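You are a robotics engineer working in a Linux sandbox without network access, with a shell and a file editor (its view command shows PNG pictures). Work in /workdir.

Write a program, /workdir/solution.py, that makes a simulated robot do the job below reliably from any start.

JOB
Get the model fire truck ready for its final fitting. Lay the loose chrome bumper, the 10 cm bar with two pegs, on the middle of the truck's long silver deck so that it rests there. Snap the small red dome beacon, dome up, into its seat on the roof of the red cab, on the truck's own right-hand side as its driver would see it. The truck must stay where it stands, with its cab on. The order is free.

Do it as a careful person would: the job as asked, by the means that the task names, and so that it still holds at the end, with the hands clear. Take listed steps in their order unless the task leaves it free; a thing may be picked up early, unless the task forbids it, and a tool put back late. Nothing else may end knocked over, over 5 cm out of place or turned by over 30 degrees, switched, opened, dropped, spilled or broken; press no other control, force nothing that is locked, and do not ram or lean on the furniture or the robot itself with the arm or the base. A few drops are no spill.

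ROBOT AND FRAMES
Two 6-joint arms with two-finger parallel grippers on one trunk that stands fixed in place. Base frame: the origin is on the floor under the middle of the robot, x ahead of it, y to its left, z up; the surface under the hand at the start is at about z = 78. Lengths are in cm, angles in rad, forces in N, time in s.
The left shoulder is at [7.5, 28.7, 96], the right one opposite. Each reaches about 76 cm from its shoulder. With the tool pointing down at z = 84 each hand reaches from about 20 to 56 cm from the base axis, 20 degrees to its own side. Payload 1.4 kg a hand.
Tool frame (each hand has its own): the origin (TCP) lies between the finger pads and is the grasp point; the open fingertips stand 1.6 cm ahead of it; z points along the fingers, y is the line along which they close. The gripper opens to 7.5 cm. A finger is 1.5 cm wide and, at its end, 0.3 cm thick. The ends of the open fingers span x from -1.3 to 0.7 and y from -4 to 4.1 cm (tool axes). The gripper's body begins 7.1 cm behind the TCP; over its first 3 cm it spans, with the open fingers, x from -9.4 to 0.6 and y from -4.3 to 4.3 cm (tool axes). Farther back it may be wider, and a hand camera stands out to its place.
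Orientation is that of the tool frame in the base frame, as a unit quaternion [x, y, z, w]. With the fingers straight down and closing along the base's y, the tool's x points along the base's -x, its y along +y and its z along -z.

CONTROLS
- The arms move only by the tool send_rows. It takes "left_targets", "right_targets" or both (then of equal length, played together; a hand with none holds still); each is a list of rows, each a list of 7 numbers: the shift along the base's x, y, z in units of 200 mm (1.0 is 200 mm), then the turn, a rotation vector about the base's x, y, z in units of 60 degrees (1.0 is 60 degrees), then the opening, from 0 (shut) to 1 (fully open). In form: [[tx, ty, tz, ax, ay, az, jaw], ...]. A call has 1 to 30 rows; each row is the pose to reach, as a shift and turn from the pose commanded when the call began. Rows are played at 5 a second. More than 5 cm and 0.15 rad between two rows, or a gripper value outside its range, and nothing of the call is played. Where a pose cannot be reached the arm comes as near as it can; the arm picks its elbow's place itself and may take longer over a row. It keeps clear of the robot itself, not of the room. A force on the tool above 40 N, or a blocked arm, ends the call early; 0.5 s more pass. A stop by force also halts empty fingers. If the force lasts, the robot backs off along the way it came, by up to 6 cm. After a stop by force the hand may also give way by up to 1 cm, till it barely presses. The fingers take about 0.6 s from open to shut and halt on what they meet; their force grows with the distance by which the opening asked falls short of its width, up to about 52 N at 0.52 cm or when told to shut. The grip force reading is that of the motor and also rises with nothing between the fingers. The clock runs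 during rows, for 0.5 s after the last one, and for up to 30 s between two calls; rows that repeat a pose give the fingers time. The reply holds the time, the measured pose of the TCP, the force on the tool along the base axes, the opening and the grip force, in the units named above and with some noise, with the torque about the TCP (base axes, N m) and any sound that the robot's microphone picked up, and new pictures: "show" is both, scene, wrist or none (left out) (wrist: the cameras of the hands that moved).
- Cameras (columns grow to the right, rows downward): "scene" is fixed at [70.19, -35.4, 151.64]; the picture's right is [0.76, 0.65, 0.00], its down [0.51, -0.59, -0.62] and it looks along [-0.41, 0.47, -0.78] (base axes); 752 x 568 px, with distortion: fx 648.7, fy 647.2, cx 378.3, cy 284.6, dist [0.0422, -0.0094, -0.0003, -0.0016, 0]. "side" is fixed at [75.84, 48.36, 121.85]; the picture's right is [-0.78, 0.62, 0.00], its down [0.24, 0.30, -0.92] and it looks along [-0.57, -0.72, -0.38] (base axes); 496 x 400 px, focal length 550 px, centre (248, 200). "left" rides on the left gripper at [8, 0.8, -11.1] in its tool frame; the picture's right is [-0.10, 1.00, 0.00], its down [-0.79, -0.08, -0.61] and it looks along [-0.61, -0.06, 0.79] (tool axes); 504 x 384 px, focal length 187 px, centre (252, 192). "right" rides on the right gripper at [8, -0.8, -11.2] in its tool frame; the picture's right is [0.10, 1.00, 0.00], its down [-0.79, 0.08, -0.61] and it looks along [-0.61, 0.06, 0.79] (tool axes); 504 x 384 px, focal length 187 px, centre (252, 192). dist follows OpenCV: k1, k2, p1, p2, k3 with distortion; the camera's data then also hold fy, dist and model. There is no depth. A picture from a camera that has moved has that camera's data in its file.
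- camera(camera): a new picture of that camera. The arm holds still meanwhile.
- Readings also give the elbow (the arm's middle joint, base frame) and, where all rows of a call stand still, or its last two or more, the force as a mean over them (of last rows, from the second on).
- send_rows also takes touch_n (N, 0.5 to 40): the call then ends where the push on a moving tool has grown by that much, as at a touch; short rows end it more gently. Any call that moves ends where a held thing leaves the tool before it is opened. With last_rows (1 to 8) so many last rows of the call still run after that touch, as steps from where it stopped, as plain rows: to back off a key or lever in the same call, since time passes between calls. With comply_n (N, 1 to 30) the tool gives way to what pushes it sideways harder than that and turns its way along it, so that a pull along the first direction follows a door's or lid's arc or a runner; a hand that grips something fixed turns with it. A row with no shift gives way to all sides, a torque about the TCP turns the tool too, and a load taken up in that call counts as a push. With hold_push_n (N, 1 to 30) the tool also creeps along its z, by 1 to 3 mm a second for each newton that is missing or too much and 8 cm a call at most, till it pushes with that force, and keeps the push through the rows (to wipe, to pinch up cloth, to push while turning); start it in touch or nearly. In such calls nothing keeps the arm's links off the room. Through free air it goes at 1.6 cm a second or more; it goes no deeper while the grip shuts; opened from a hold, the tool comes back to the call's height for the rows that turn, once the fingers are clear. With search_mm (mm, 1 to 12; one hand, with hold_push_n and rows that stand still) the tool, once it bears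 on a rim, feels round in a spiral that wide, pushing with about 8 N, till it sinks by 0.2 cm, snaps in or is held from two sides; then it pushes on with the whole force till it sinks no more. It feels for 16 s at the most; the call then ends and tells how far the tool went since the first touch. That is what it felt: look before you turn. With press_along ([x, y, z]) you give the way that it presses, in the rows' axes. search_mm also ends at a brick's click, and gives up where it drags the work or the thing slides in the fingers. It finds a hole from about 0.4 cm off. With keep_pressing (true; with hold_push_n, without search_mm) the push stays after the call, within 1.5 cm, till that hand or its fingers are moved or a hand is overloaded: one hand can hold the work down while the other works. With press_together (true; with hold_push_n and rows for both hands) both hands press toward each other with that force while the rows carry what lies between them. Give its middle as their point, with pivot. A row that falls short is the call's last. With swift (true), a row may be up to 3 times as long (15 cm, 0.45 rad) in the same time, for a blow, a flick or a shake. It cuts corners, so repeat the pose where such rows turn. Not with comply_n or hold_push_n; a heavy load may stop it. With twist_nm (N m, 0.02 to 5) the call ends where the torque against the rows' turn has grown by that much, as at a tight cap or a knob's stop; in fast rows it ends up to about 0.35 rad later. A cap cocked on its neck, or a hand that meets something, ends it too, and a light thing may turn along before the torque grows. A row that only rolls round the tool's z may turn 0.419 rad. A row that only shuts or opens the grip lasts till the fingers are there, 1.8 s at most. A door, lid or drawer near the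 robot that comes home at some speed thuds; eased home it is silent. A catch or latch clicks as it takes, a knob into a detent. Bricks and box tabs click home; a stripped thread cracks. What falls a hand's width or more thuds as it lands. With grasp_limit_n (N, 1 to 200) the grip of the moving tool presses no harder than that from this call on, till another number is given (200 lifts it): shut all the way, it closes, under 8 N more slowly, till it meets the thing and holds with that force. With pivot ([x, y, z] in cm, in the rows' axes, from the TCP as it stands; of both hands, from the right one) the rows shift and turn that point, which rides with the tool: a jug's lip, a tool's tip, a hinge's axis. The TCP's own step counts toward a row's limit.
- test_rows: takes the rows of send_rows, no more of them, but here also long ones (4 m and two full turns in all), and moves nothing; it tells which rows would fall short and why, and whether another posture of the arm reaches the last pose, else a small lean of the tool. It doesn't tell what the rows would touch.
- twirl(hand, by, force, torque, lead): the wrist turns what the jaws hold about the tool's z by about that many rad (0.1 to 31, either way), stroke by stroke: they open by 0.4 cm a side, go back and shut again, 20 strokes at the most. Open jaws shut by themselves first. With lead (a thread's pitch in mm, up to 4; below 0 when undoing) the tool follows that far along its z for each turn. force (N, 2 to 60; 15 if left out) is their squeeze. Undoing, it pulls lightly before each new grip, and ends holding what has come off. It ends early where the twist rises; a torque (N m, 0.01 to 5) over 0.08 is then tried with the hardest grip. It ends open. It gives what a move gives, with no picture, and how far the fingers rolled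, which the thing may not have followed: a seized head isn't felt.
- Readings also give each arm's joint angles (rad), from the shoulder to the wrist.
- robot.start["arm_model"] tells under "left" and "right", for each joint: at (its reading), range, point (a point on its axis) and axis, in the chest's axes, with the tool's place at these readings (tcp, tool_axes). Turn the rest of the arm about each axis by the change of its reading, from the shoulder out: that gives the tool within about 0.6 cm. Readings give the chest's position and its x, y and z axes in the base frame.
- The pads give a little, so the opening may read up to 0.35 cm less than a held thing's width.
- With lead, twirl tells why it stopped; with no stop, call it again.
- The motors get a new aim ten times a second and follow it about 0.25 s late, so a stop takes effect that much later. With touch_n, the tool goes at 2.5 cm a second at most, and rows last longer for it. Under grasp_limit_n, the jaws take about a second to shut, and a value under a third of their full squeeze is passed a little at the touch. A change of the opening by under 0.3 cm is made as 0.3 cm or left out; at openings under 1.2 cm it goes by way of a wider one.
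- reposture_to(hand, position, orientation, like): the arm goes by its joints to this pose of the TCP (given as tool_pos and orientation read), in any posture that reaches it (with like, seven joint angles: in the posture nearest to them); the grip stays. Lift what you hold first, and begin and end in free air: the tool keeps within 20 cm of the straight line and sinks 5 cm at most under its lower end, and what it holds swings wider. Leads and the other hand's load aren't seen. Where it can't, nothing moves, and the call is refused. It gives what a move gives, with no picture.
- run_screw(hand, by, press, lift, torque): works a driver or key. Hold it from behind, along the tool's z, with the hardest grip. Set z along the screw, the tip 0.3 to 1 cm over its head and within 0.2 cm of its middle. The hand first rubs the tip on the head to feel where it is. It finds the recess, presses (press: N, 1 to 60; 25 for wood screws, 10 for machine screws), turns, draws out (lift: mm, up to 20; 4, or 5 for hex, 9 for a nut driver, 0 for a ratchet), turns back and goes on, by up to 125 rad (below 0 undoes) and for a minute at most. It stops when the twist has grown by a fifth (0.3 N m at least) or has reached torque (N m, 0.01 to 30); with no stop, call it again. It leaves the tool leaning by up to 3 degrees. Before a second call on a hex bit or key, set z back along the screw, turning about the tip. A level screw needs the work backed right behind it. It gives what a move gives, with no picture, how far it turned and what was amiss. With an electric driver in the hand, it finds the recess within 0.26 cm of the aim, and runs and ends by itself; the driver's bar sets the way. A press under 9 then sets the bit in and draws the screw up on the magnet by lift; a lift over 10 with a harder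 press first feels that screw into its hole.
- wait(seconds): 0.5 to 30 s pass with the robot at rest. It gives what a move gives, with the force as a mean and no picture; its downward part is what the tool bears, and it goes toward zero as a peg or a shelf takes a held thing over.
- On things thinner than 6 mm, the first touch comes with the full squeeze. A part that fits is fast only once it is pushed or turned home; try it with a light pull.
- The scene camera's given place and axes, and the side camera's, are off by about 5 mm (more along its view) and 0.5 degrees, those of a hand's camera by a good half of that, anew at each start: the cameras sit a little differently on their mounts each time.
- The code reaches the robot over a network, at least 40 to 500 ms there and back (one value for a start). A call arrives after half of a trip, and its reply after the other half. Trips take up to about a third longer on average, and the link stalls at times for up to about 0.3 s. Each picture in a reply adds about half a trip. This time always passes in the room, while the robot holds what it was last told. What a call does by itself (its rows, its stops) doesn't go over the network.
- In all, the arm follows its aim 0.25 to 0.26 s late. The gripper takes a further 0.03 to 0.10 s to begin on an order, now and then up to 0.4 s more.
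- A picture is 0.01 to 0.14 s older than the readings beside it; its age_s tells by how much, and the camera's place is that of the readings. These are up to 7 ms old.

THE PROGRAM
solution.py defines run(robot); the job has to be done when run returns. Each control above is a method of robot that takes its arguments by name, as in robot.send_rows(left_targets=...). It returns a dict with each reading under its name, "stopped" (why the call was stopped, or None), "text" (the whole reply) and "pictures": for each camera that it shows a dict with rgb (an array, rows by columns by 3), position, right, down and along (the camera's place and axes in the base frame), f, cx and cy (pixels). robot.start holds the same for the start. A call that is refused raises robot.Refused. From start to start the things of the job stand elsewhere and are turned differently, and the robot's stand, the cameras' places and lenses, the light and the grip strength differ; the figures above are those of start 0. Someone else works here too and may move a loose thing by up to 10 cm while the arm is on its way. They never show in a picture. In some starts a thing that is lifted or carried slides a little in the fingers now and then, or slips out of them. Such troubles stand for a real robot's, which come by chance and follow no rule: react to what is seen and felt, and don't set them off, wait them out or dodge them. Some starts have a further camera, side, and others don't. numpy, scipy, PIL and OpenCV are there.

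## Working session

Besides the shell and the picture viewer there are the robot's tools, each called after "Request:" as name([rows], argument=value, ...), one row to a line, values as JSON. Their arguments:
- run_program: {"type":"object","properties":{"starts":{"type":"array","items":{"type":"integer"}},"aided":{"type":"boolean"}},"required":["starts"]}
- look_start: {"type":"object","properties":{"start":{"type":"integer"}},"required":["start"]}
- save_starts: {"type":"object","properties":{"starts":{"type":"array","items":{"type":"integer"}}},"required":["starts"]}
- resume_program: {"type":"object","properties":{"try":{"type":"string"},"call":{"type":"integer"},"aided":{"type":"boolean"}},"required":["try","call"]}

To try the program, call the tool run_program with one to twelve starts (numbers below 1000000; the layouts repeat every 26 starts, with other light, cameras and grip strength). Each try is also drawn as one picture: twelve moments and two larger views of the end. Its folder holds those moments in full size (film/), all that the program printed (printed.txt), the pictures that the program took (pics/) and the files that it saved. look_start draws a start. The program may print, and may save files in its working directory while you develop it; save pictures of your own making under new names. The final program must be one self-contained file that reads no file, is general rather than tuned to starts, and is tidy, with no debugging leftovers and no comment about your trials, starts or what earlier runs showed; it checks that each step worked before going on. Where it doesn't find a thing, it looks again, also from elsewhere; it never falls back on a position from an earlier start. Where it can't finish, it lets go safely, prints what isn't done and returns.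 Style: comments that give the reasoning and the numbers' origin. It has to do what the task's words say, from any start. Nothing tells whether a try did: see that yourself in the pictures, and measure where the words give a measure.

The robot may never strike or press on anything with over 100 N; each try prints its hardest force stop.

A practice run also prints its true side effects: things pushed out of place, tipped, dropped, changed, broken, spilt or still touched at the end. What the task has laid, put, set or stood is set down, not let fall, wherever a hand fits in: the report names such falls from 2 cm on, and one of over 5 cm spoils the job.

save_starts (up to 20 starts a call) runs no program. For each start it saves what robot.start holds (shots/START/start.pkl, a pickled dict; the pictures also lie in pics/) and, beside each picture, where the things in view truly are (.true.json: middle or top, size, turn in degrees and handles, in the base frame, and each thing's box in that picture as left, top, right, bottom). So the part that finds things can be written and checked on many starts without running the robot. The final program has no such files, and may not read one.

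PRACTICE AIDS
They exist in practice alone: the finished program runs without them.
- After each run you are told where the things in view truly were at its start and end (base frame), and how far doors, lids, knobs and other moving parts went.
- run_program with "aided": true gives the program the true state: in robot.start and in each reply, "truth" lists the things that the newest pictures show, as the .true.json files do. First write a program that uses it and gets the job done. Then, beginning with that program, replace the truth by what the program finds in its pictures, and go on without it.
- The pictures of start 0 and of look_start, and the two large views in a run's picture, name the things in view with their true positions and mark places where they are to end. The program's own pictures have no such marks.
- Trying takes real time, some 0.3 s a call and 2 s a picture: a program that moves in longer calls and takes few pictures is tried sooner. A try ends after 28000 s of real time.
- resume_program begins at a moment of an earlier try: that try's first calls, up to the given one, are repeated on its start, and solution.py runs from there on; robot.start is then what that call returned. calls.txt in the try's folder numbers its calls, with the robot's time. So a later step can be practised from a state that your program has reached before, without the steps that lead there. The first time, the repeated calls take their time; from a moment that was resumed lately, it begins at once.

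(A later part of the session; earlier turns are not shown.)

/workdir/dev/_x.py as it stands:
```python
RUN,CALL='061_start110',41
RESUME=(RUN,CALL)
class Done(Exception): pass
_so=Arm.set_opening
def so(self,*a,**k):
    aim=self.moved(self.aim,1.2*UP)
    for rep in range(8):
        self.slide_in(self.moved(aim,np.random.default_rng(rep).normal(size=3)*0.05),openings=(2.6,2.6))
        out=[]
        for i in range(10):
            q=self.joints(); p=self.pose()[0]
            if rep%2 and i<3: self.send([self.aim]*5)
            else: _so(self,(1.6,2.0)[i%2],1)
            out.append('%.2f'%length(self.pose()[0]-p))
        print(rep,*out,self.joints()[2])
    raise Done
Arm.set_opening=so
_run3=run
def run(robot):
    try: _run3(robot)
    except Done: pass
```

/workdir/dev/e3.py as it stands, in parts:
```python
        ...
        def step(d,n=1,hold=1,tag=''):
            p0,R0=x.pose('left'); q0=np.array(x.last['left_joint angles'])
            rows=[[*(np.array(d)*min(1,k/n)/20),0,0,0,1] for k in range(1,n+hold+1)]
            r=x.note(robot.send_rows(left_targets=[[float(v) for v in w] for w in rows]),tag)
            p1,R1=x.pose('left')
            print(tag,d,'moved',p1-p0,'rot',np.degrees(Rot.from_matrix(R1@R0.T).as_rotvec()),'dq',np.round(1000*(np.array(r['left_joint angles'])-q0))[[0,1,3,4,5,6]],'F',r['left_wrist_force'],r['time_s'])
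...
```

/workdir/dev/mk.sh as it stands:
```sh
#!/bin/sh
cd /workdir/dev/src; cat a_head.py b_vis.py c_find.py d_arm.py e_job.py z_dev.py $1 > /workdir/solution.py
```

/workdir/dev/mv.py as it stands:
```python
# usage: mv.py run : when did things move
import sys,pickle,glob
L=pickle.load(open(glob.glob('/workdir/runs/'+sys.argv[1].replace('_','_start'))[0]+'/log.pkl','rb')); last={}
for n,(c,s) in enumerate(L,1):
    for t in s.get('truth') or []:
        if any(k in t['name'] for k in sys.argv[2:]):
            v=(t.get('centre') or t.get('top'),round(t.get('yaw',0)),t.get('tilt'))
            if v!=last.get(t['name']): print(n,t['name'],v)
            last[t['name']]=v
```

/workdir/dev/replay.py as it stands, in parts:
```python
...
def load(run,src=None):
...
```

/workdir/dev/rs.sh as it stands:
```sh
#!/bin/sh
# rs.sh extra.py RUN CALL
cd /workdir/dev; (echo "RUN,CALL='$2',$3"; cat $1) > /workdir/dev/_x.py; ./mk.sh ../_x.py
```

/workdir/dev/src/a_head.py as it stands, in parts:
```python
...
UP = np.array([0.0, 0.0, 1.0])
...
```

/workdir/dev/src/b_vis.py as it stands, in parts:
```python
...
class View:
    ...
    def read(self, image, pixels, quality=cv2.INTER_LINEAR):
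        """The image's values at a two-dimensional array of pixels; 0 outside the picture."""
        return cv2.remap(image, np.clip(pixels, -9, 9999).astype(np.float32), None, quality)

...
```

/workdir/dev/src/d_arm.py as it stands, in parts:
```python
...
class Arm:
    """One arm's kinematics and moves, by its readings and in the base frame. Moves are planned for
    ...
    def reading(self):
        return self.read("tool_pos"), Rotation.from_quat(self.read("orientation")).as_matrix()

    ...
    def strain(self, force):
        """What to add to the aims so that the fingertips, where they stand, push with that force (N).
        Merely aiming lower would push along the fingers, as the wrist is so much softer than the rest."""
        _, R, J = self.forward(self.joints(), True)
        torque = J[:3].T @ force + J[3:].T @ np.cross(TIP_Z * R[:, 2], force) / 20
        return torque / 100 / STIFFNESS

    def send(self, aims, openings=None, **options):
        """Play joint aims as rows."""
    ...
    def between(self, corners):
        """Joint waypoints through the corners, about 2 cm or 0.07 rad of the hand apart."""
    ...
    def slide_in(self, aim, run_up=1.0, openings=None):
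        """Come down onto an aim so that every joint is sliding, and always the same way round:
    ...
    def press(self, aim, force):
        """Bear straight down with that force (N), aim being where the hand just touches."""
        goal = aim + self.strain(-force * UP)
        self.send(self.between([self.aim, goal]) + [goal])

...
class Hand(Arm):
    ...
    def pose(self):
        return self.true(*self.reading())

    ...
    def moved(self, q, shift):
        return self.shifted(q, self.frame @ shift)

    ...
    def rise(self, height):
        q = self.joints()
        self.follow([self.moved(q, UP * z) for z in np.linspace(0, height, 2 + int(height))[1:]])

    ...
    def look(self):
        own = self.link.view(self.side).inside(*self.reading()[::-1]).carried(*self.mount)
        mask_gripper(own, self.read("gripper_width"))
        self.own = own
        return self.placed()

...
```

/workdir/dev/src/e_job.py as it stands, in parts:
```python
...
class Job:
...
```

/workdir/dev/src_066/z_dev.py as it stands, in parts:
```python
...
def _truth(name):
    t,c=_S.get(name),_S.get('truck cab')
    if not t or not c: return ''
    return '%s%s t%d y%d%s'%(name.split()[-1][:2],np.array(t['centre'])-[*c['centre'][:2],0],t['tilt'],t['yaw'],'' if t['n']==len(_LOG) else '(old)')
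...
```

```bash
cd /workdir/dev; cat > j7.py <<'E'
import pickle,glob,numpy as np,sys,cv2
np.set_printoptions(precision=2,suppress=True,linewidth=220)
X=[];Z=[];Q=[];DQ=[];T=[]
for run,b in (('070',0),('071',-1)):
  for d in sorted(glob.glob('/workdir/runs/%s_*'%run)):
    O=pickle.load(open(d+'/jump.pkl','rb'))
    for p in sorted({o['pitch'] for o in O}):
        A=[o for o in O if o['pitch']==p and (run=='071' or o['bias']==0)]
        if not 0.95<A[0]['aim'][2]<1.25: continue
        m=np.mean([o['rec'][0][0]-o['aim'] for o in A],0)
        print(d[-12:],p,'landing z std %.2f'%np.std([o['J'][2]@(o['rec'][0][0]-o['aim']) for o in A]),np.std([o['rec'][0][0]-o['aim'] for o in A],0)*1e3)
        for o in A:
            if o['bias']!=b: continue
            e=o['rec'][0][0]-o['aim']-m; Q.append(e*1e3); X.append(o['J'][2]@e); Z.append(o['rec'][1][1][2]-o['rec'][0][1][2]); DQ.append((o['rec'][1][0]-o['rec'][0][0])*1e3)
X,Z,Q,DQ=map(np.array,(X,Z,Q,DQ))
for k in np.argsort(Z):
    if abs(Z[k])>.07: print('jump %.2f landing %.2f'%(Z[k],X[k]),Q[k].round(),DQ[k].round())
print(np.corrcoef(X,Z)[0,1],len(X))
E
python3 j7.py; python3 - <<'E'
import pickle,re,glob,numpy as np
np.set_printoptions(precision=2,suppress=True,linewidth=220)
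for r in '061_start105 061_start106 061_start108 061_start114 064_start110 067_start124 067_start125 069_start132'.split():
    d='/workdir/runs/'+r; T=open(d+'/notes.txt').read(); n=int(re.search(r'#(\d+) before close',T)[1]); L=pickle.load(open(d+'/log.pkl','rb'))
    e=[float(x.split()[-1]) for k,x in re.findall(r'#(\d+) +home_in \[([^]]*)\]',T) if int(k)<=n]
    a,b=L[n-1][1],L[n][1]
    print(r,'dq',(np.array(b['left_joint angles'])-a['left_joint angles'])[[0,1,3,4,5,6]]*1e3,'elb',a['left_joint angles'][3],'dt %.1f'%(b['time_s']-a['time_s']),'z errs',e[-7:])
E
```

```text
070_start132 24 landing z std 0.19 [1.44 3.1  4.57 4.02 1.46 1.58]
071_start105 30 landing z std 0.16 [1.22 3.15 4.04 3.57 1.48 1.71]
071_start105 34 landing z std 0.10 [1.11 1.99 3.26 3.15 1.88 1.62]
071_start125 27 landing z std 0.15 [1.28 3.58 6.17 5.3  1.96 1.78]
071_start125 32 landing z std 0.15 [1.33 3.66 5.25 4.24 1.88 1.79]
071_start132 21 landing z std 0.19 [1.33 3.53 6.51 5.4  1.92 1.87]
071_start132 25 landing z std 0.12 [1.16 3.73 5.59 4.06 2.4  1.99]
jump -0.18 landing 0.07 [ 1.  2. -4. -0. -2.  0.] [ 0.  0.  5. -1. -2.  0.]
jump -0.15 landing 0.14 [-0. -0. -4. -0.  1. -3.] [ 0.  0.  5. -4.  1.  0.]
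jump -0.13 landing 0.06 [ 0.  2. -5. -0. -1.  1.] [ 0.  0.  5. -3.  0.  0.]
jump -0.13 landing -0.03 [-1.  4. -7.  5. -2.  1.] [ 2.  0.  3. -3.  4.  0.]
jump -0.09 landing 0.06 [ 1. -2.  3. -6.  1.  0.] [ 0.  0.  4. -4.  0.  0.]
jump -0.08 landing -0.03 [ 1. -2.  5. -7.  1.  0.] [ 0.  0.  2. -2.  0.  0.]
jump -0.08 landing -0.02 [ 0.  3. -7.  7. -2. -1.] [  0.   2.   4. -10.   0.   0.]
jump -0.08 landing -0.00 [ 2.  1. -3.  3.  0.  2.] [ 1.  0.  3. -3.  4.  0.]
jump -0.07 landing 0.34 [-1. -5. -2. -0. -2. -2.] [0. 0. 1. 3. 0. 0.]
jump 0.07 landing -0.05 [ 0. -0.  1.  2. -0. -2.] [-2.  0. -2.  2.  0.  0.]
jump 0.08 landing 0.03 [ 0.  3. -7.  5. -0. -0.] [ 0.  0. -2.  0.  0. -1.]
jump 0.08 landing 0.07 [  0.   7. -16.  10.   2.   3.] [ 0.  0. -1.  0.  0.  0.]
jump 0.09 landing -0.04 [ 1.  1. -1.  3.  1. -2.] [-2.  0. -4.  3.  0.  0.]
jump 0.15 landing -0.36 [ 1.  5.  3. -4.  0. -1.] [ 0. -2. -5.  9.  0.  0.]
jump 0.15 landing -0.21 [ 1.  1.  5. -2.  0.  1.] [ 0.  0. -7.  3.  0.  0.]
jump 0.16 landing -0.14 [-1.  3. -1. -0. -0. -2.] [ 0. -2. -5.  7.  0.  0.]
jump 0.24 landing -0.10 [-2. -1.  5. -2. -1. -1.] [  0.   0. -10.   5.   0.   0.]
jump 0.34 landing -0.13 [ 1.  3. -0.  1.  2.  0.] [  0.   0. -10.   3.   0.   0.]
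-0.2300140182533049 129
061_start105 dq [ 0. -5. -1. -7.  0.  0.] elb 0.97 dt 2.0 z errs [-0.21, -0.01, 0.06, 0.03, 0.27, 0.05, -0.03]
061_start106 dq [  0.   0.  11. -15.   0.   0.] elb 0.923 dt 1.8 z errs [-0.17, 0.01, -0.18, -0.14, -0.06]
061_start108 dq [  0.   0. -11.   2.  -2.   0.] elb 1.002 dt 1.3 z errs [-0.23, -0.19, 0.16, 0.25, 0.37, 0.01]
061_start114 dq [-2.  0. -9.  7.  0.  0.] elb 0.922 dt 1.3 z errs [0.18, 0.01, 0.03, -0.08, 0.07]
064_start110 dq [ 0. -3.  0. -2. -1.  0.] elb 0.99 dt 1.6 z errs [0.4, 0.38, 0.24, 0.33, 0.18, -0.16, 0.02]
067_start124 dq [ 0.  0. -5.  5.  0.  0.] elb 0.935 dt 1.1 z errs [-0.05, 0.15, -0.01, 0.12, -0.26, 0.17, 0.01]
067_start125 dq [  0.   0. -11.   5.   0.   0.] elb 0.92 dt 1.4 z errs [0.02, -0.14, -0.17, -0.08, 0.44, -0.12, 0.02]
069_start132 dq [ 0. -2. -7.  5. -1.  0.] elb 1.051 dt 1.4 z errs [-0.06, -0.31, -0.19, -0.31, 0.16, 0.31, 0.04]
```

```bash
cd /workdir/dev; cp -r src src_069; cat > y11.py <<'E'
RESUME=(RUN,CALL)
class Done(Exception): pass
_read=Arm.read
def read(self,name):
    v=_read(self,name)
    return np.maximum(v,0.56) if name=='gripper_width' and v>0.4 and len(_LOG)==CALL and sys._getframe(1).f_code.co_name=='take_beacon' else v
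Arm.read=read
def lay(self): raise Done
Job.lay_bumper=lay
Job.persist=lambda self,step,n: step()
_run3=run
def run(robot):
    try: _run3(robot)
    except (Done,Trouble) as t: print('end',t)
E
./rs.sh y11.py 069_start132 51
```

```text
(no output)
```

Request:
resume_program(try="069_start132", call=51, aided=true)

```text
start 132: the program ran to its end; ended at 102 s after 11 calls; force stops 0; side effects: none; picture: runs/072_start132/film.png
truly, at the start (base frame, cm): chrome bumper middle [52.1, -7.6, 79.4], turned 147.0 degrees; truck deck top [40.2, -8.8, 83.8], turned -90.0 degrees; truck cab middle [40.0, 9.8, 83.8], turned -90.0 degrees; boom rest middle [40.0, 2.3, 85.1], turned -90.0 degrees; front left wheel middle [35.8, 7.5, 80.1], turned to -0.0 degrees (shut 0.0, open 360.0); front right wheel middle [44.2, 7.5, 80.1], turned to -0.0 degrees (shut 0.0, open 360.0); model fire truck middle [39.9, -7.9, 82.1], turned -90.0 degrees; roof beacon middle [52.0, 7.0, 78.6], turned -90.0 degrees; rear left wheel middle [36.5, -20.4, 80.1], turned to -0.0 degrees (shut 0.0, open 360.0); rear right wheel middle [43.4, -20.4, 80.1], turned to -0.0 degrees (shut 0.0, open 360.0); wax tin middle [60.5, -48.0, 78.7], turned -90.0 degrees
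truly, at the end (base frame, cm): chrome bumper middle [52.1, -7.6, 79.4], turned 147.0 degrees; truck deck top [40.2, -9.0, 83.8], turned -90.0 degrees; truck cab middle [40.0, 9.6, 83.8], turned -90.0 degrees; rear right wheel middle [43.5, -20.6, 80.1], turned to 5.6 degrees (shut 0.0, open 360.0); rear left wheel middle [36.6, -20.6, 80.1], turned to 5.6 degrees (shut 0.0, open 360.0); boom rest middle [40.0, 2.1, 85.1], turned -90.0 degrees; front right wheel middle [44.2, 7.3, 80.1], turned to 5.6 degrees (shut 0.0, open 360.0); front left wheel middle [35.8, 7.3, 80.1], turned to 5.6 degrees (shut 0.0, open 360.0); model fire truck middle [39.9, -8.1, 82.1], turned -90.0 degrees; roof beacon middle [74.5, 4.4, 78.9], turned -76.0 degrees; wax tin middle [60.5, -48.0, 78.7], turned -90.0 degrees
truly, parts that move: front left wheel turns from 0 (shut) to 360 (open) degrees: -0 at the start, -0 to 5.6 on the way, 5.6 at the end; front right wheel turns from 0 (shut) to 360 (open) degrees: -0 at the start, -0 to 5.6 on the way, 5.6 at the end; rear left wheel turns from 0 (shut) to 360 (open) degrees: -0 at the start, -0 to 5.6 on the way, 5.6 at the end; rear right wheel turns from 0 (shut) to 360 (open) degrees: -0 at the start, -0 to 5.6 on the way, 5.6 at the end; clothes peg leg turns from 0 (shut) to 14 (open) degrees: -0 at the start, -0 to -0 on the way, -0 at the end; magnifier head turns from -15 (shut) to 60 (open) degrees: -0 at the start, -0 to -0 on the way, -0 at the end
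   #62 stopped in row 7 (left hand): the held thing left the tool; the commanded pose is now the measured one
end the left arm was stopped: stopped in row 7 (left hand): the held thing left the tool; the commanded pose is now the measured one
```

```bash
cd /workdir/dev; d=$(ls -dt ../runs/* | head -1); echo $d; awk -F'[# ]' '$2>=49' $d/notes.txt | grep -v home_in | sed 's/ dR\[[^]]*\]//' | cut -c1-150 | head -30
cat > y12.py <<'E'
RESUME=(RUN,CALL)
class Done(Exception): pass
def find_hole(self,hand,aim,dome_error):
    hand.slide_in(aim,1.5); hand.press(aim,4); at=-dome_error(); z0=hand.reading()[0][2]
    def cab():
        c=_S['truck cab']; return c['centre'],c['tilt'],c['yaw'],_S['roof beacon']['centre']
    for rep in range(3):
        for h in (1.0,1.3,1.6,1.9,2.2)[:3+rep]:
            hand.send(hand.between([hand.aim,hand.moved(aim,h*UP)]))
            try: e=-dome_error()-at
            except Trouble: e=None
            print(h,'rise %.2f'%(hand.reading()[0][2]-z0),e,cab(),hand.read('wrist_force'))
        hand.press(aim,9); at=-dome_error(); z0=hand.reading()[0][2]; print('pressed',at,cab())
    raise Done
Job.find_hole=find_hole
Job.persist=lambda self,step,n: step()
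_run3=run
def run(robot):
    try: _run3(robot)
    except (Done,Trouble) as t: print('end',t)
E
./rs.sh y12.py 069_start130 59
```

```text
../runs/072_start132
#49 before close <l dp[ 0.23  1.57 -0.21] be[12.  -2.6 78.6] t0 y-90> [0.34 0.   1.5 ] 
#51 closed <l dp[ 0.23  1.57 -0.21] be[12.1 -2.8 78.7] t16 y-97> 0.56 [ 0.13 -0.02  0.31] 
#53 lifted <l dp[ 0.23  1.57 -0.21] be[12.3 -2.9 81.9] t15 y-97> 0.53 [ 0.5  -0.04  1.45] 
#55 over seat True <l dp[ 0.38  1.61 -0.13] be[ 2.7  0.4 90.3] t15 y-73> 0.53 [252.82 168.9 ] [253.31 171.05] 
#60 tap 0 [-0.09 -0.17  0.24] 0.22 [0. 0.] <l dp[ 0.39  1.58 -0.06] be[ 2.6  0.1 87.9] t15 y-73> 0.52 
#62 cpu 2.80 
```

Request:
resume_program(try="069_start130", call=59, aided=true)

```text
start 130: the program ran to its end; ended at 168 s after 33 calls; force stops 0; side effects: truck is still touched; beacon is still touched; picture: runs/073_start130/film.png
truly, at the start (base frame, cm): chrome bumper middle [51.4, -10.1, 79.4], turned 105.0 degrees; truck deck top [40.2, -13.8, 83.8], turned -90.0 degrees; truck cab middle [40.0, 4.8, 83.8], turned -90.0 degrees; front left wheel middle [35.8, 2.5, 80.1], turned to -0.0 degrees (shut 0.0, open 360.0); boom rest middle [40.0, -2.7, 85.1], turned -90.0 degrees; rear left wheel middle [36.5, -25.4, 80.1], turned to -0.0 degrees (shut 0.0, open 360.0); model fire truck middle [39.9, -12.9, 82.1], turned -90.0 degrees; front right wheel middle [44.2, 2.5, 80.1], turned to -0.0 degrees (shut 0.0, open 360.0); rear right wheel middle [43.4, -25.4, 80.1], turned to -0.0 degrees (shut 0.0, open 360.0); roof beacon middle [52.0, 2.0, 78.6], turned -90.0 degrees
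truly, at the end (base frame, cm): chrome bumper middle [51.4, -10.1, 79.4], turned 105.0 degrees; truck deck top [40.2, -14.0, 83.8], turned -90.0 degrees; truck cab middle [39.9, 4.6, 83.8], turned -89.0 degrees; roof beacon middle [41.8, 5.5, 88.0], turned -69.0 degrees; rear right wheel middle [43.4, -25.6, 80.1], turned to 5.8 degrees (shut 0.0, open 360.0); rear left wheel middle [36.5, -25.6, 80.1], turned to 5.5 degrees (shut 0.0, open 360.0); boom rest middle [40.0, -2.9, 85.1], turned -90.0 degrees; front right wheel middle [44.2, 2.3, 80.1], turned to 5.8 degrees (shut 0.0, open 360.0); front left wheel middle [35.8, 2.3, 80.1], turned to 5.8 degrees (shut 0.0, open 360.0); model fire truck middle [39.9, -13.1, 82.1], turned -90.0 degrees; wax tin middle [60.5, -53.0, 78.7], turned -90.0 degrees
truly, parts that move: front left wheel turns from 0 (shut) to 360 (open) degrees: -0 at the start, -0 to 5.8 on the way, 5.8 at the end; rear left wheel turns from 0 (shut) to 360 (open) degrees: -0 at the start, -0 to 5.6 on the way, 5.5 at the end; front right wheel turns from 0 (shut) to 360 (open) degrees: -0 at the start, -0 to 5.8 on the way, 5.8 at the end; rear right wheel turns from 0 (shut) to 360 (open) degrees: -0 at the start, -0 to 5.8 on the way, 5.8 at the end; clothes peg leg turns from 0 (shut) to 14 (open) degrees: -0 at the start, -0 to -0 on the way, -0 at the end
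1.0 rise 0.14 [-0.06  0.05  0.01] ([39.8, 4.7, 83.8], 0, -89.0, [42.4, 5.1, 87.9]) [-1.2  0.8 -2.2]
1.3 rise 0.52 [ 0.04 -0.06  0.42] ([39.8, 4.7, 83.8], 0, -89.0, [42.5, 5.0, 88.3]) [ 0.   1.4 -2.8]
1.6 rise 0.67 [-0.   -0.03  0.55] ([39.8, 4.7, 83.8], 0, -89.0, [42.4, 5.1, 88.5]) [ 2.3 -1.8 -1. ]
pressed [-0.34  0.29  0.03] ([39.8, 4.7, 83.8], 0, -89.0, [42.0, 5.4, 87.9])
1.0 rise 0.32 [ 0.13 -0.09  0.12] ([39.8, 4.7, 83.8], 0, -89.0, [42.2, 5.3, 88.1]) [-2.3  2.4 -1.6]
1.3 rise 0.58 [ 0.33 -0.22  0.36] ([39.8, 4.7, 83.8], 0, -89.0, [42.3, 5.2, 88.3]) [ 2.2 -0.3 -1. ]
1.6 rise 0.66 [ 0.31 -0.24  0.42] ([39.8, 4.7, 83.8], 0, -89.0, [42.4, 5.2, 88.4]) [ 1.1  0.2 -2.2]
1.9 rise 0.90 [ 0.33 -0.2   0.7 ] ([39.8, 4.7, 83.8], 0, -89.0, [42.4, 5.2, 88.6]) [-0.5  0.  -2.4]
pressed [-0.52  0.41  0.1 ] ([39.8, 4.7, 83.8], 0, -89.0, [41.8, 5.5, 88.0])
1.0 rise 0.27 [ 0.26 -0.23  0.06] ([39.9, 4.6, 83.8], 0, -89.0, [42.2, 5.3, 88.1]) [-2.9  2.8 -2.5]
1.3 rise 0.60 [ 0.51 -0.37  0.38] ([39.9, 4.6, 83.8], 0, -89.0, [42.4, 5.1, 88.4]) [ 2.2 -0.4  0.1]
1.6 rise 0.77 [ 0.46 -0.35  0.51] ([39.9, 4.6, 83.8], 0, -89.0, [42.4, 5.1, 88.6]) [-2.   1.5 -2.4]
1.9 rise 0.86 [ 0.44 -0.32  0.62] ([39.9, 4.6, 83.8], 0, -89.0, [42.3, 5.2, 88.7]) [ 0.4  0.1 -2.9]
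2.2 rise 1.20 [ 0.47 -0.36  0.96] ([39.9, 4.6, 83.8], 0, -89.0, [42.4, 5.1, 89.0]) [ 0.2 -0.5 -2.4]
pressed [-0.61  0.43  0.03] ([39.9, 4.6, 83.8], 0, -89.0, [41.8, 5.5, 88.0])
end
```

```bash
cd /workdir/dev; ./rs.sh y12.py 069_start130 62
```

```text
(no output)
```

Request:
resume_program(try="069_start130", call=62, aided=true)

```text
start 130: the program ran to its end; ended at 170 s after 30 calls; force stops 0; side effects: truck is still touched; beacon is still touched; picture: runs/074_start130/film.png
truly, at the start (base frame, cm): chrome bumper middle [51.4, -10.1, 79.4], turned 105.0 degrees; truck deck top [40.2, -13.8, 83.8], turned -90.0 degrees; truck cab middle [40.0, 4.8, 83.8], turned -90.0 degrees; front left wheel middle [35.8, 2.5, 80.1], turned to -0.0 degrees (shut 0.0, open 360.0); boom rest middle [40.0, -2.7, 85.1], turned -90.0 degrees; rear left wheel middle [36.5, -25.4, 80.1], turned to -0.0 degrees (shut 0.0, open 360.0); model fire truck middle [39.9, -12.9, 82.1], turned -90.0 degrees; front right wheel middle [44.2, 2.5, 80.1], turned to -0.0 degrees (shut 0.0, open 360.0); rear right wheel middle [43.4, -25.4, 80.1], turned to -0.0 degrees (shut 0.0, open 360.0); roof beacon middle [52.0, 2.0, 78.6], turned -90.0 degrees
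truly, at the end (base frame, cm): chrome bumper middle [51.4, -10.1, 79.4], turned 105.0 degrees; truck deck top [40.2, -14.0, 83.8], turned -90.0 degrees; truck cab middle [39.8, 4.8, 83.8], turned -89.0 degrees; roof beacon middle [42.4, 5.2, 87.7], turned -68.0 degrees; rear right wheel middle [43.4, -25.6, 80.1], turned to 5.6 degrees (shut 0.0, open 360.0); rear left wheel middle [36.5, -25.6, 80.1], turned to 5.7 degrees (shut 0.0, open 360.0); boom rest middle [40.0, -2.9, 85.1], turned -90.0 degrees; front right wheel middle [44.2, 2.3, 80.1], turned to 6.0 degrees (shut 0.0, open 360.0); front left wheel middle [35.7, 2.3, 80.1], turned to 5.7 degrees (shut 0.0, open 360.0); model fire truck middle [39.9, -13.1, 82.1], turned -90.0 degrees; wax tin middle [60.5, -53.0, 78.7], turned -90.0 degrees
truly, parts that move: front left wheel turns from 0 (shut) to 360 (open) degrees: -0 at the start, -0 to 5.9 on the way, 5.7 at the end; rear left wheel turns from 0 (shut) to 360 (open) degrees: -0 at the start, -0 to 6 on the way, 5.7 at the end; front right wheel turns from 0 (shut) to 360 (open) degrees: -0 at the start, -0 to 6.2 on the way, 6 at the end; rear right wheel turns from 0 (shut) to 360 (open) degrees: -0 at the start, -0 to 5.9 on the way, 5.6 at the end
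1.0 rise 0.14 [-0.09  0.01 -0.12] ([39.8, 4.7, 83.9], 1, -89.0, [42.3, 5.1, 87.9]) [-0.4 -0.1 -2.6]
1.3 rise 0.34 [-0.1   0.   -0.13] ([39.8, 4.7, 84.1], 1, -89.0, [42.4, 5.1, 88.1]) [-1.8  1.6 -3.5]
1.6 rise 0.95 [-0.    0.01 -0.23] ([40.0, 4.6, 84.7], 1, -89.0, [42.5, 5.0, 88.7]) [ 7.8 -4.5 -0.8]
pressed [ 0.02  0.02 -0.24] ([39.8, 4.7, 83.8], 0, -89.0, [42.4, 5.1, 87.7])
1.0 rise 0.58 [ 0.06 -0.06  0.08] ([39.9, 4.8, 84.1], 1, -89.0, [42.4, 5.1, 88.1]) [ 3.2 -2.  -0.4]
1.3 rise 0.60 [ 0.01 -0.07  0.06] ([39.8, 4.8, 84.1], 2, -89.0, [42.3, 5.2, 88.1]) [-0.5  0.7 -2.5]
1.6 rise 0.86 [ 0.02 -0.09  0.04] ([39.9, 4.8, 84.4], 1, -90.0, [42.4, 5.1, 88.4]) [ 2.3 -0.8 -3.2]
1.9 rise 1.28 [ 0.1  -0.07 -0.04] ([40.0, 4.7, 84.8], 2, -90.0, [42.4, 5.1, 88.8]) [ 0.5  0.1 -1.6]
pressed [-0.01  0.04 -0.23] ([39.8, 4.7, 83.8], 0, -89.0, [42.4, 5.1, 87.7])
1.0 rise 0.17 [ 0.05 -0.12 -0.1 ] ([39.9, 4.7, 83.8], 1, -90.0, [42.4, 5.1, 87.8]) [ 0.  -0.5 -2.6]
1.3 rise 0.50 [ 0.1  -0.1   0.05] ([39.9, 4.8, 84.1], 2, -90.0, [42.4, 5.1, 88.1]) [ 2.9 -2.3 -2.3]
1.6 rise 0.76 [ 0.11 -0.1   0.04] ([39.9, 4.8, 84.3], 2, -90.0, [42.3, 5.2, 88.3]) [ 0.6 -0.2 -3. ]
1.9 rise 1.07 [ 0.15 -0.11 -0.04] ([39.9, 4.8, 84.6], 2, -90.0, [42.3, 5.2, 88.6]) [-0.3 -0.4 -2.6]
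2.2 rise 1.46 [ 0.13 -0.1  -0.09] ([40.0, 4.8, 85.0], 2, -91.0, [42.4, 5.1, 89.0]) [-1.4  0.4 -2.9]
pressed [ 0.02 -0.02 -0.3 ] ([39.8, 4.8, 83.8], 1, -89.0, [42.4, 5.2, 87.7])
end
```

```bash
cd /workdir/dev; cat > y13.py <<'E'
RESUME=(RUN,CALL)
class Done(Exception): pass
_so=Arm.set_opening
def so(self,*a,**k):
    if len(_LOG)!=CALL: return _so(self,*a,**k)
    p0=self.pose()[0]; aim=self.aim
    def st(w): self.look(); print(w,self.pose()[0]-p0,'w',self.read('gripper_width'),self.read('grasp_force'),_truth('roof beacon'))
    for lim in (20,10,5):
        _so(self,0,2,grasp_limit_n=lim); st('lim %d'%lim)
        g=self.moved(aim,-0.3*UP)+self.strain(-6*UP); self.send(self.between([self.aim,g])+[g]*2); st('pressed')
        if self.read('gripper_width')>0.6: break
    _so(self,0,2,grasp_limit_n=200); st('full')
    self.rise(2); st('up')
    raise Done
Arm.set_opening=so
Job.persist=lambda self,step,n: step()
_run3=run
def run(robot):
    try: _run3(robot)
    except (Done,Trouble) as t: print('end',t)
E
./rs.sh y13.py 069_start132 51
```

```text
(no output)
```

Request:
resume_program(try="069_start132", call=51, aided=true)

```text
start 132: the program ran to its end; ended at 98 s after 15 calls; force stops 0; side effects: truck is still touched; beacon is still touched; picture: runs/075_start132/film.png
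truly, at the start (base frame, cm): chrome bumper middle [52.1, -7.6, 79.4], turned 147.0 degrees; truck deck top [40.2, -8.8, 83.8], turned -90.0 degrees; truck cab middle [40.0, 9.8, 83.8], turned -90.0 degrees; boom rest middle [40.0, 2.3, 85.1], turned -90.0 degrees; front left wheel middle [35.8, 7.5, 80.1], turned to -0.0 degrees (shut 0.0, open 360.0); front right wheel middle [44.2, 7.5, 80.1], turned to -0.0 degrees (shut 0.0, open 360.0); model fire truck middle [39.9, -7.9, 82.1], turned -90.0 degrees; roof beacon middle [52.0, 7.0, 78.6], turned -90.0 degrees; rear left wheel middle [36.5, -20.4, 80.1], turned to -0.0 degrees (shut 0.0, open 360.0); rear right wheel middle [43.4, -20.4, 80.1], turned to -0.0 degrees (shut 0.0, open 360.0); wax tin middle [60.5, -48.0, 78.7], turned -90.0 degrees
truly, at the end (base frame, cm): chrome bumper middle [52.1, -7.6, 79.4], turned 147.0 degrees; truck deck top [40.2, -9.0, 83.8], turned -90.0 degrees; truck cab middle [40.0, 9.6, 83.8], turned -90.0 degrees; roof beacon middle [52.2, 6.8, 78.6], turned -98.0 degrees; rear right wheel middle [43.5, -20.6, 80.1], turned to 5.6 degrees (shut 0.0, open 360.0); rear left wheel middle [36.6, -20.6, 80.1], turned to 5.6 degrees (shut 0.0, open 360.0); front right wheel middle [44.2, 7.3, 80.1], turned to 5.6 degrees (shut 0.0, open 360.0); model fire truck middle [39.9, -8.1, 82.1], turned -90.0 degrees; boom rest middle [40.0, 2.1, 85.1], turned -90.0 degrees; mirror stay middle [78.7, 15.0, 78.4], turned -90.0 degrees; mirror head middle [80.2, 13.0, 78.5], turned -90.0 degrees; ladder bracket middle [81.0, 2.6, 78.5], turned 129.0 degrees; mirror stay middle [81.7, 11.6, 78.5], turned -90.0 degrees; ladder bracket middle [81.3, -1.1, 78.5], turned -98.0 degrees; mirror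 stay middle [82.0, 14.6, 78.5], turned -90.0 degrees; ladder bracket middle [81.4, -3.4, 78.5], turned 63.0 degrees
truly, parts that move: front left wheel turns from 0 (shut) to 360 (open) degrees: -0 at the start, -0 to -0 on the way, -0 at the end; front right wheel turns from 0 (shut) to 360 (open) degrees: -0 at the start, -0 to 5.6 on the way, 5.6 at the end; rear left wheel turns from 0 (shut) to 360 (open) degrees: -0 at the start, -0 to 5.6 on the way, 5.6 at the end; rear right wheel turns from 0 (shut) to 360 (open) degrees: -0 at the start, -0 to 5.6 on the way, 5.6 at the end
lim 20 [ 0.04 -0.04 -0.11] w 0.57 22.9 be[12.2 -2.8 78.6] t16 y-98
pressed [-0.07 -0.1  -0.28] w 0.57 23.3 be[12.2 -2.8 78.6] t17 y-98
lim 10 [-0.07 -0.1  -0.28] w 0.6 12.8 be[12.2 -2.8 78.6] t17 y-97
pressed [-0.07 -0.09 -0.28] w 0.6 12.8 be[12.2 -2.8 78.6] t17 y-97
lim 5 [-0.07 -0.09 -0.28] w 0.62 7.1 be[12.2 -2.8 78.6] t17 y-97
pressed [-0.07 -0.09 -0.28] w 0.62 7.4 be[12.2 -2.8 78.6] t17 y-97
full [-0.07 -0.09 -0.29] w 0.53 56.7 be[12.2 -2.8 78.6] t17 y-98
end the robot refused a move: row 1 steps farther than a row can; nothing moved
```

```bash
cd /workdir/dev; ./mk.sh; python3 mv.py 069_137 truck | head -20; python3 mv.py 069_135 truck | head; awk -F'[# ]' '$2>=60' ../runs/069_start137/notes.txt | sed 's/ dR\[[^]]*\]//; s/ be\[[^>]*>/>/' | cut -c1-170; echo;  awk -F'[# ]' '$2>=205' ../runs/069_start135/notes.txt | sed 's/ dR\[[^]]*\]//; s/ be\[[^>]*>/>/' | cut -c1-170
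```

```text
1 truck deck ([45.2, -3.8, 83.8], -90, None)
1 truck cab ([45.0, 14.8, 83.8], -90, 0)
5 model fire truck ([44.9, -2.9, 82.1], -90, 0)
9 truck deck ([45.2, -3.9, 83.8], -90, None)
9 truck cab ([45.0, 14.7, 83.8], -90, 0)
9 model fire truck ([44.9, -3.0, 82.1], -90, 0)
24 model fire truck ([44.9, -3.1, 82.1], -90, 0)
25 truck cab ([45.0, 14.6, 83.8], -90, 0)
30 truck deck ([45.2, -4.0, 83.8], -90, None)
50 truck cab ([45.1, 14.6, 83.8], -90, 0)
53 truck cab ([44.8, 14.6, 83.8], -89, 0)
57 truck cab ([44.9, 14.6, 83.8], -90, 0)
58 truck cab ([45.1, 14.5, 83.8], -90, 0)
59 truck cab ([44.9, 14.6, 83.8], -90, 0)
91 truck deck ([45.2, -5.4, 83.8], -90, None)
91 truck cab ([44.9, 13.2, 83.8], -90, 0)
91 model fire truck ([44.9, -4.5, 82.1], -90, 0)
1 truck deck ([40.2, -3.8, 83.8], -90, None)
1 truck cab ([40.0, 14.8, 83.8], -90, 0)
5 model fire truck ([39.9, -2.9, 82.1], -90, 0)
9 truck deck ([40.2, -4.0, 83.8], -90, None)
9 truck cab ([40.0, 14.6, 83.8], -90, 0)
9 model fire truck ([39.9, -3.2, 82.1], -90, 0)
10 model fire truck ([39.9, -3.1, 82.1], -90, 0)
100 truck cab ([40.0, 14.7, 83.8], -89, 0)
103 truck cab ([39.9, 14.7, 83.8], -89, 0)
108 truck cab ([39.8, 14.8, 83.8], -89, 0)
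#60 tap 2 [-0.07  0.   -0.16] -0.18 [0. 0.] <l dp[0.07 0.49 0.2 ]> 0.58 
#62 opened <l dp[0.07 0.49 0.2 ]> True 
#65 released <l dp[0.07 0.49 0.2 ]> True 
#70 sight bumper 0.19 [ -3.35 -10.92  83.8 ] None bu[ 12.  -14.3  79.4] t2 y-93
#70 sight bumper 0.70 [ 12.2 -13.4  78. ] ([ 12.09 -13.44  78.  ] 4.68) bu[ 12.  -14.3  79.4] t2 y-93
#72 lookout <r dp[0.39 0.94 0.26]> True 
#72 sight bumper 0.55 [ 12.09 -13.43  78.  ] ([ 12.08 -13.5   78.  ] 4.67) bu[ 12.  -14.3  79.4] t2 y-93
#72 plan right (64.33 (180 (2.00 0 0) 3.90 8) -10 40 0) 
#74 sight bumper 0.52 [ 12.28 -13.1   78.  ] ([ 12.31 -13.37  78.05] 4.72) bu[ 12.  -14.3  79.4] t2 y-93
#76   track bumper ([ 12.17 -13.45  78.19] -1.60) bu[ 12.  -14.3  79.4] t2 y-93
#76   home_in [ 0.11 -0.04 -0.42] 
#78   track bumper ([ 12.17 -13.4   78.15] -1.58) bu[ 12.  -14.3  79.4] t2 y-93
#78   home_in [0.17 0.01 0.33] 
#79 touch <r dp[0.16 0.72 0.26]> 0.90 0.12 
#81   track bumper ([ 12.17 -13.39  78.12] -1.59) bu[ 12.  -14.3  79.4] t2 y-93
#81   home_in [ 0.05  0.09 -0.  ] 
#82 closed bumper 2.58 [-1.17  0.    3.35] bu[ 12.3 -14.1  79.6] t2 y-103
#84 lifted bumper 2.58 bu[ 11.9 -14.3  79.7] t0 y-103
#86 carried 2.58 <r dp[0.16 0.72 0.14]> 
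#86 over deck True <r dp[0.15 1.22 0.84]> 
#87   home_in [ 0.09 -0.66 -0.67] 
#88   home_in [-0.   -0.05 -0.16] 
#89 touch <r dp[0.15 1.22 0.84]> 0.90 0.10 
#90 down bumper 2.58 bu[  1.3 -18.5  85.1] t1 y179
#95 sight bumper 0.64 [  2.1  -18.09  83.8 ] ([  2.13 -18.06  83.8 ] 3.04) bu[  1.4 -17.8  85. ] t0 y174
#95 final ([  2.13 -18.06  83.8 ] 3.04) bu[  1.4 -17.8  85. ] t0 y174
#95 cpu 12.09 

#206   track bumper ([ 11.57 -23.65  78.16] 1.33) bu[ 12.  -22.9  79.4] t2 y76
#206   home_in [-0.15  0.15 -0.05] 
#208   track bumper ([ 11.5  -23.63  78.19] 1.33) bu[ 12.  -22.9  79.4] t2 y76
#208   home_in [0.01 0.24 0.33] 
#210   track bumper ([ 11.43 -23.47  78.19] 1.34) bu[ 12.  -22.9  79.4] t2 y76
#210   home_in [0.07 0.27 0.36] 
#212   track bumper ([ 11.41 -23.52  78.2 ] 1.33) bu[ 12.  -22.9  79.4] t2 y76
#212   home_in [-0.06  0.11 -0.37] 
#213 touch <r dp[-0.43 -0.85 -0.38]> 0.90 -0.10 
#215   track bumper ([ 11.5  -23.42  78.21] 1.32) bu[ 12.1 -22.9  79.4] t2 y76
#215   home_in [-0.08 -0.05 -0.  ] 
#216 closed bumper 1.4 [0.15 0.   1.88] bu[ 12.1 -22.9  79.5] t5 y77
#219 lifted bumper 1.4 bu[ 13.8 -22.6  80. ] t7 y77
#222 carried 1.4 <r dp[-0.43 -0.85 -0.28]> 
#222 over deck False <r dp[-0.43 -0.85 -0.28]> 
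#223   home_in [ 0.19  0.04 -0.02] 
#224 touch <r dp[-0.43 -0.85 -0.28]> 0.90 0.01 
#225 down bumper 1.4 bu[  1.5 -18.8  85.2] t3 y180
#230 sight bumper 0.48 [  2.4 -18.8  83.8] ([  2.35 -18.78  83.79] 3.14) bu[  1.5 -18.7  85. ] t0 y-180
#230 final ([  2.35 -18.78  83.8 ] 3.14) bu[  1.5 -18.7  85. ] t0 y-180
#230 cpu 14.30 
```

```bash
cd /workdir/dev; ls; wc -l src/*; cat mk.sh; cat src/a_head.py
```

```text
__pycache__
_x.py
a.txt
b.txt
b1.py
b10.py
b11.py
b2.py
b3.py
b4.py
b5.py
b6.py
b7.py
b8.py
b9.py
bv_052_start17.pkl
bv_052_start7.pkl
bviews.pkl
c1.py
cams2_005_start0_left.pkl
cams2_015_start5_left.pkl
cams2_030_start5_left.pkl
cams2_032_start9_left.pkl
cams2_032_start9_right.pkl
cams_004_start0.pkl
cams_005_start0.pkl
core.py
core_old.py
crop.py
d1.py
e1.py
e10.py
e11.py
e12.py
e13.py
e14.py
e15.py
e16.py
e2.py
e3.py
e4.py
e5.py
e6.py
e7.py
e8.py
e9.py
f1.py
f2.py
ft.pkl
g1.py
geo.py
h1.py
h2.py
h_a.pkl
h_b.pkl
hs.pkl
j1.py
j2.py
j3.py
j4.py
j5.py
j6.py
j7.py
k1.py
k2.py
k3.py
kin.py
l1.py
l2.py
l3.py
l4.py
l5.py
l5.txt
l6.py
l7.py
lg.py
lg2.py
list.py
look.pkl
m.png
m1.png
m2.png
mk.sh
mont.py
mv.py
mviews
o0.png
o1.png
o1.py
o2.png
o2.py
o3.py
o4.py
o5.py
o6.py
o7.py
o8.py
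ortho.pkl
ortho2.pkl
p1.py
poses.py
r1.py
r2.py
r3.py
r4.py
r5.py
r6.py
r7.py
rep.sh
rep2.sh
replay.py
roof.pkl
rs.sh
s1.py
sh.py
sh2.py
src
src_034
src_042
src_052
src_061
src_066
src_069
t1.py
t10.py
t11.py
t2.py
t3.py
t4.py
t5.py
t6.py
t7.py
t8.py
t9.py
x1.py
x2.py
x3.py
x4.py
x5.py
x6.py
x7.py
x8.py
x9.py
xlib.py
y1.py
y10.py
y11.py
y12.py
y13.py
y2.py
y3.py
y3b.py
y4.py
y5.py
y6.py
y7.py
y8.py
y9.py
zoom.py
   75 src/a_head.py
  234 src/b_vis.py
  100 src/c_find.py
  317 src/d_arm.py
  596 src/e_job.py
   49 src/z_dev.py
 1371 total
#!/bin/sh
cd /workdir/dev/src; cat a_head.py b_vis.py c_find.py d_arm.py e_job.py z_dev.py $1 > /workdir/solution.py
"""Lay the chrome bumper on the fire truck's deck and snap the beacon into the cab's roof.

The arms' readings are off by millimetres and degrees, so the hand cameras measure each hand
against the truck itself. All places are in cm in the truck's frame: the origin on the floor
under the cab's middle, y the way the truck drives, x to its driver's right, z up.
"""
import collections
import copy
import itertools
import re

import cv2
import numpy as np
from scipy.spatial.transform import Rotation

UP = np.array([0.0, 0.0, 1.0])
TABLE = 78.0

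# The truck's measures, taken from pictures of the model.
DECK_Z, DECK_HALF, DECK_REAR, DECK_FRONT, DECK_PLATE = 83.8, 4.83, -39.2, -7.35, 0.2
LEDGE_X, LEDGE_Z, LEDGE_REAR = -4.57, 84.7, -27.6  # a step along the deck's left side
STEP_X = -2.4                                      # its inner edge
DECK_MIDDLE = np.array([0.2, -18.6, DECK_Z])       # of the free stretch beside that step
SEAT = np.array([2.40, 0.56, 87.32])               # the front boss on the roof's right side
SEAT_SLOPE = np.array([0.24, 0.0, 1.0])            # the normal of the roof there
# The roof is a convex cap: rings of (height, half width, y where the round front begins, front).
ROOF_RINGS, ROOF_REAR = ((86.5, 3.89, 1.9, 3.92), (87.15, 3.28, 1.7, 3.4), (87.5, 1.5, 0.5, 1.8)), -4.45
TRUCK_BOXES = np.array([
    [[-4.0, -4.5, TABLE], [4.0, 4.2, 87.5]],       # cab
    [[-5.0, -7.4, TABLE], [5.0, 5.6, 84.0]],       # bonnet and mudguards
    [[-5.0, -40.4, TABLE], [5.0, -7.3, DECK_Z]],   # body
    [[-4.6, -27.7, TABLE], [-2.4, -7.3, LEDGE_Z]],  # step
    [[-2.1, -10.5, TABLE], [2.1, -7.0, 86.5]]])    # boom rest

# The bumper in its own frame: the origin under the bar's middle, x the way the pegs point.
BAR_HEIGHT, BAR_WIDTH, BAR_HALF = 0.95, 1.55, 4.8
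STRIP_HALF = np.array([0.54, 2.85])                # the cream strip on top of the bar
PEG_Y, PEG_Z, PEG_END = 1.2, 0.4, 2.75

# The beacon: a red dome on a chrome rim with a peg below; heights above the peg's end.
DOME_WIDTH, DOME_Z = 0.75, 0.8

# A finger's outline as its hand's camera sees it: (tool x, thickness outward from the pad, tool z).
FINGER = np.array([[-2.78, 0, -1.5], [-0.46, 0, 1.6], [0.59, 0, 1.6], [0.59, 0.29, 1.6],
                   [0.66, 0.74, -1.16], [0.66, 1.3, -2.5]])
FULL_OPEN = 7.5


class Trouble(Exception):
    """A step did not work; the text says which."""


def turn(vector):
    return Rotation.from_rotvec(vector).as_matrix()


def square(axes):
    """The nearest exact rotation; rounding errors would otherwise grow from fit to fit."""
    return Rotation.from_matrix(axes).as_matrix()


def turn_between(start, end):
    return Rotation.from_matrix(end @ start.T).as_rotvec()


def attitude(yaw, pitch=0.0, roll=0.0):
    """Tool axes from degrees. All zero: fingers down, closing along y, the camera on the -x side.
    Pitch leans the fingers away from the camera, roll leans them along their closing line."""
    return Rotation.from_euler("ZYX", [yaw, -pitch, roll], degrees=True).as_matrix() @ np.diag([-1, 1, -1])


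def length(vectors):
    return np.linalg.norm(vectors, axis=-1)
```

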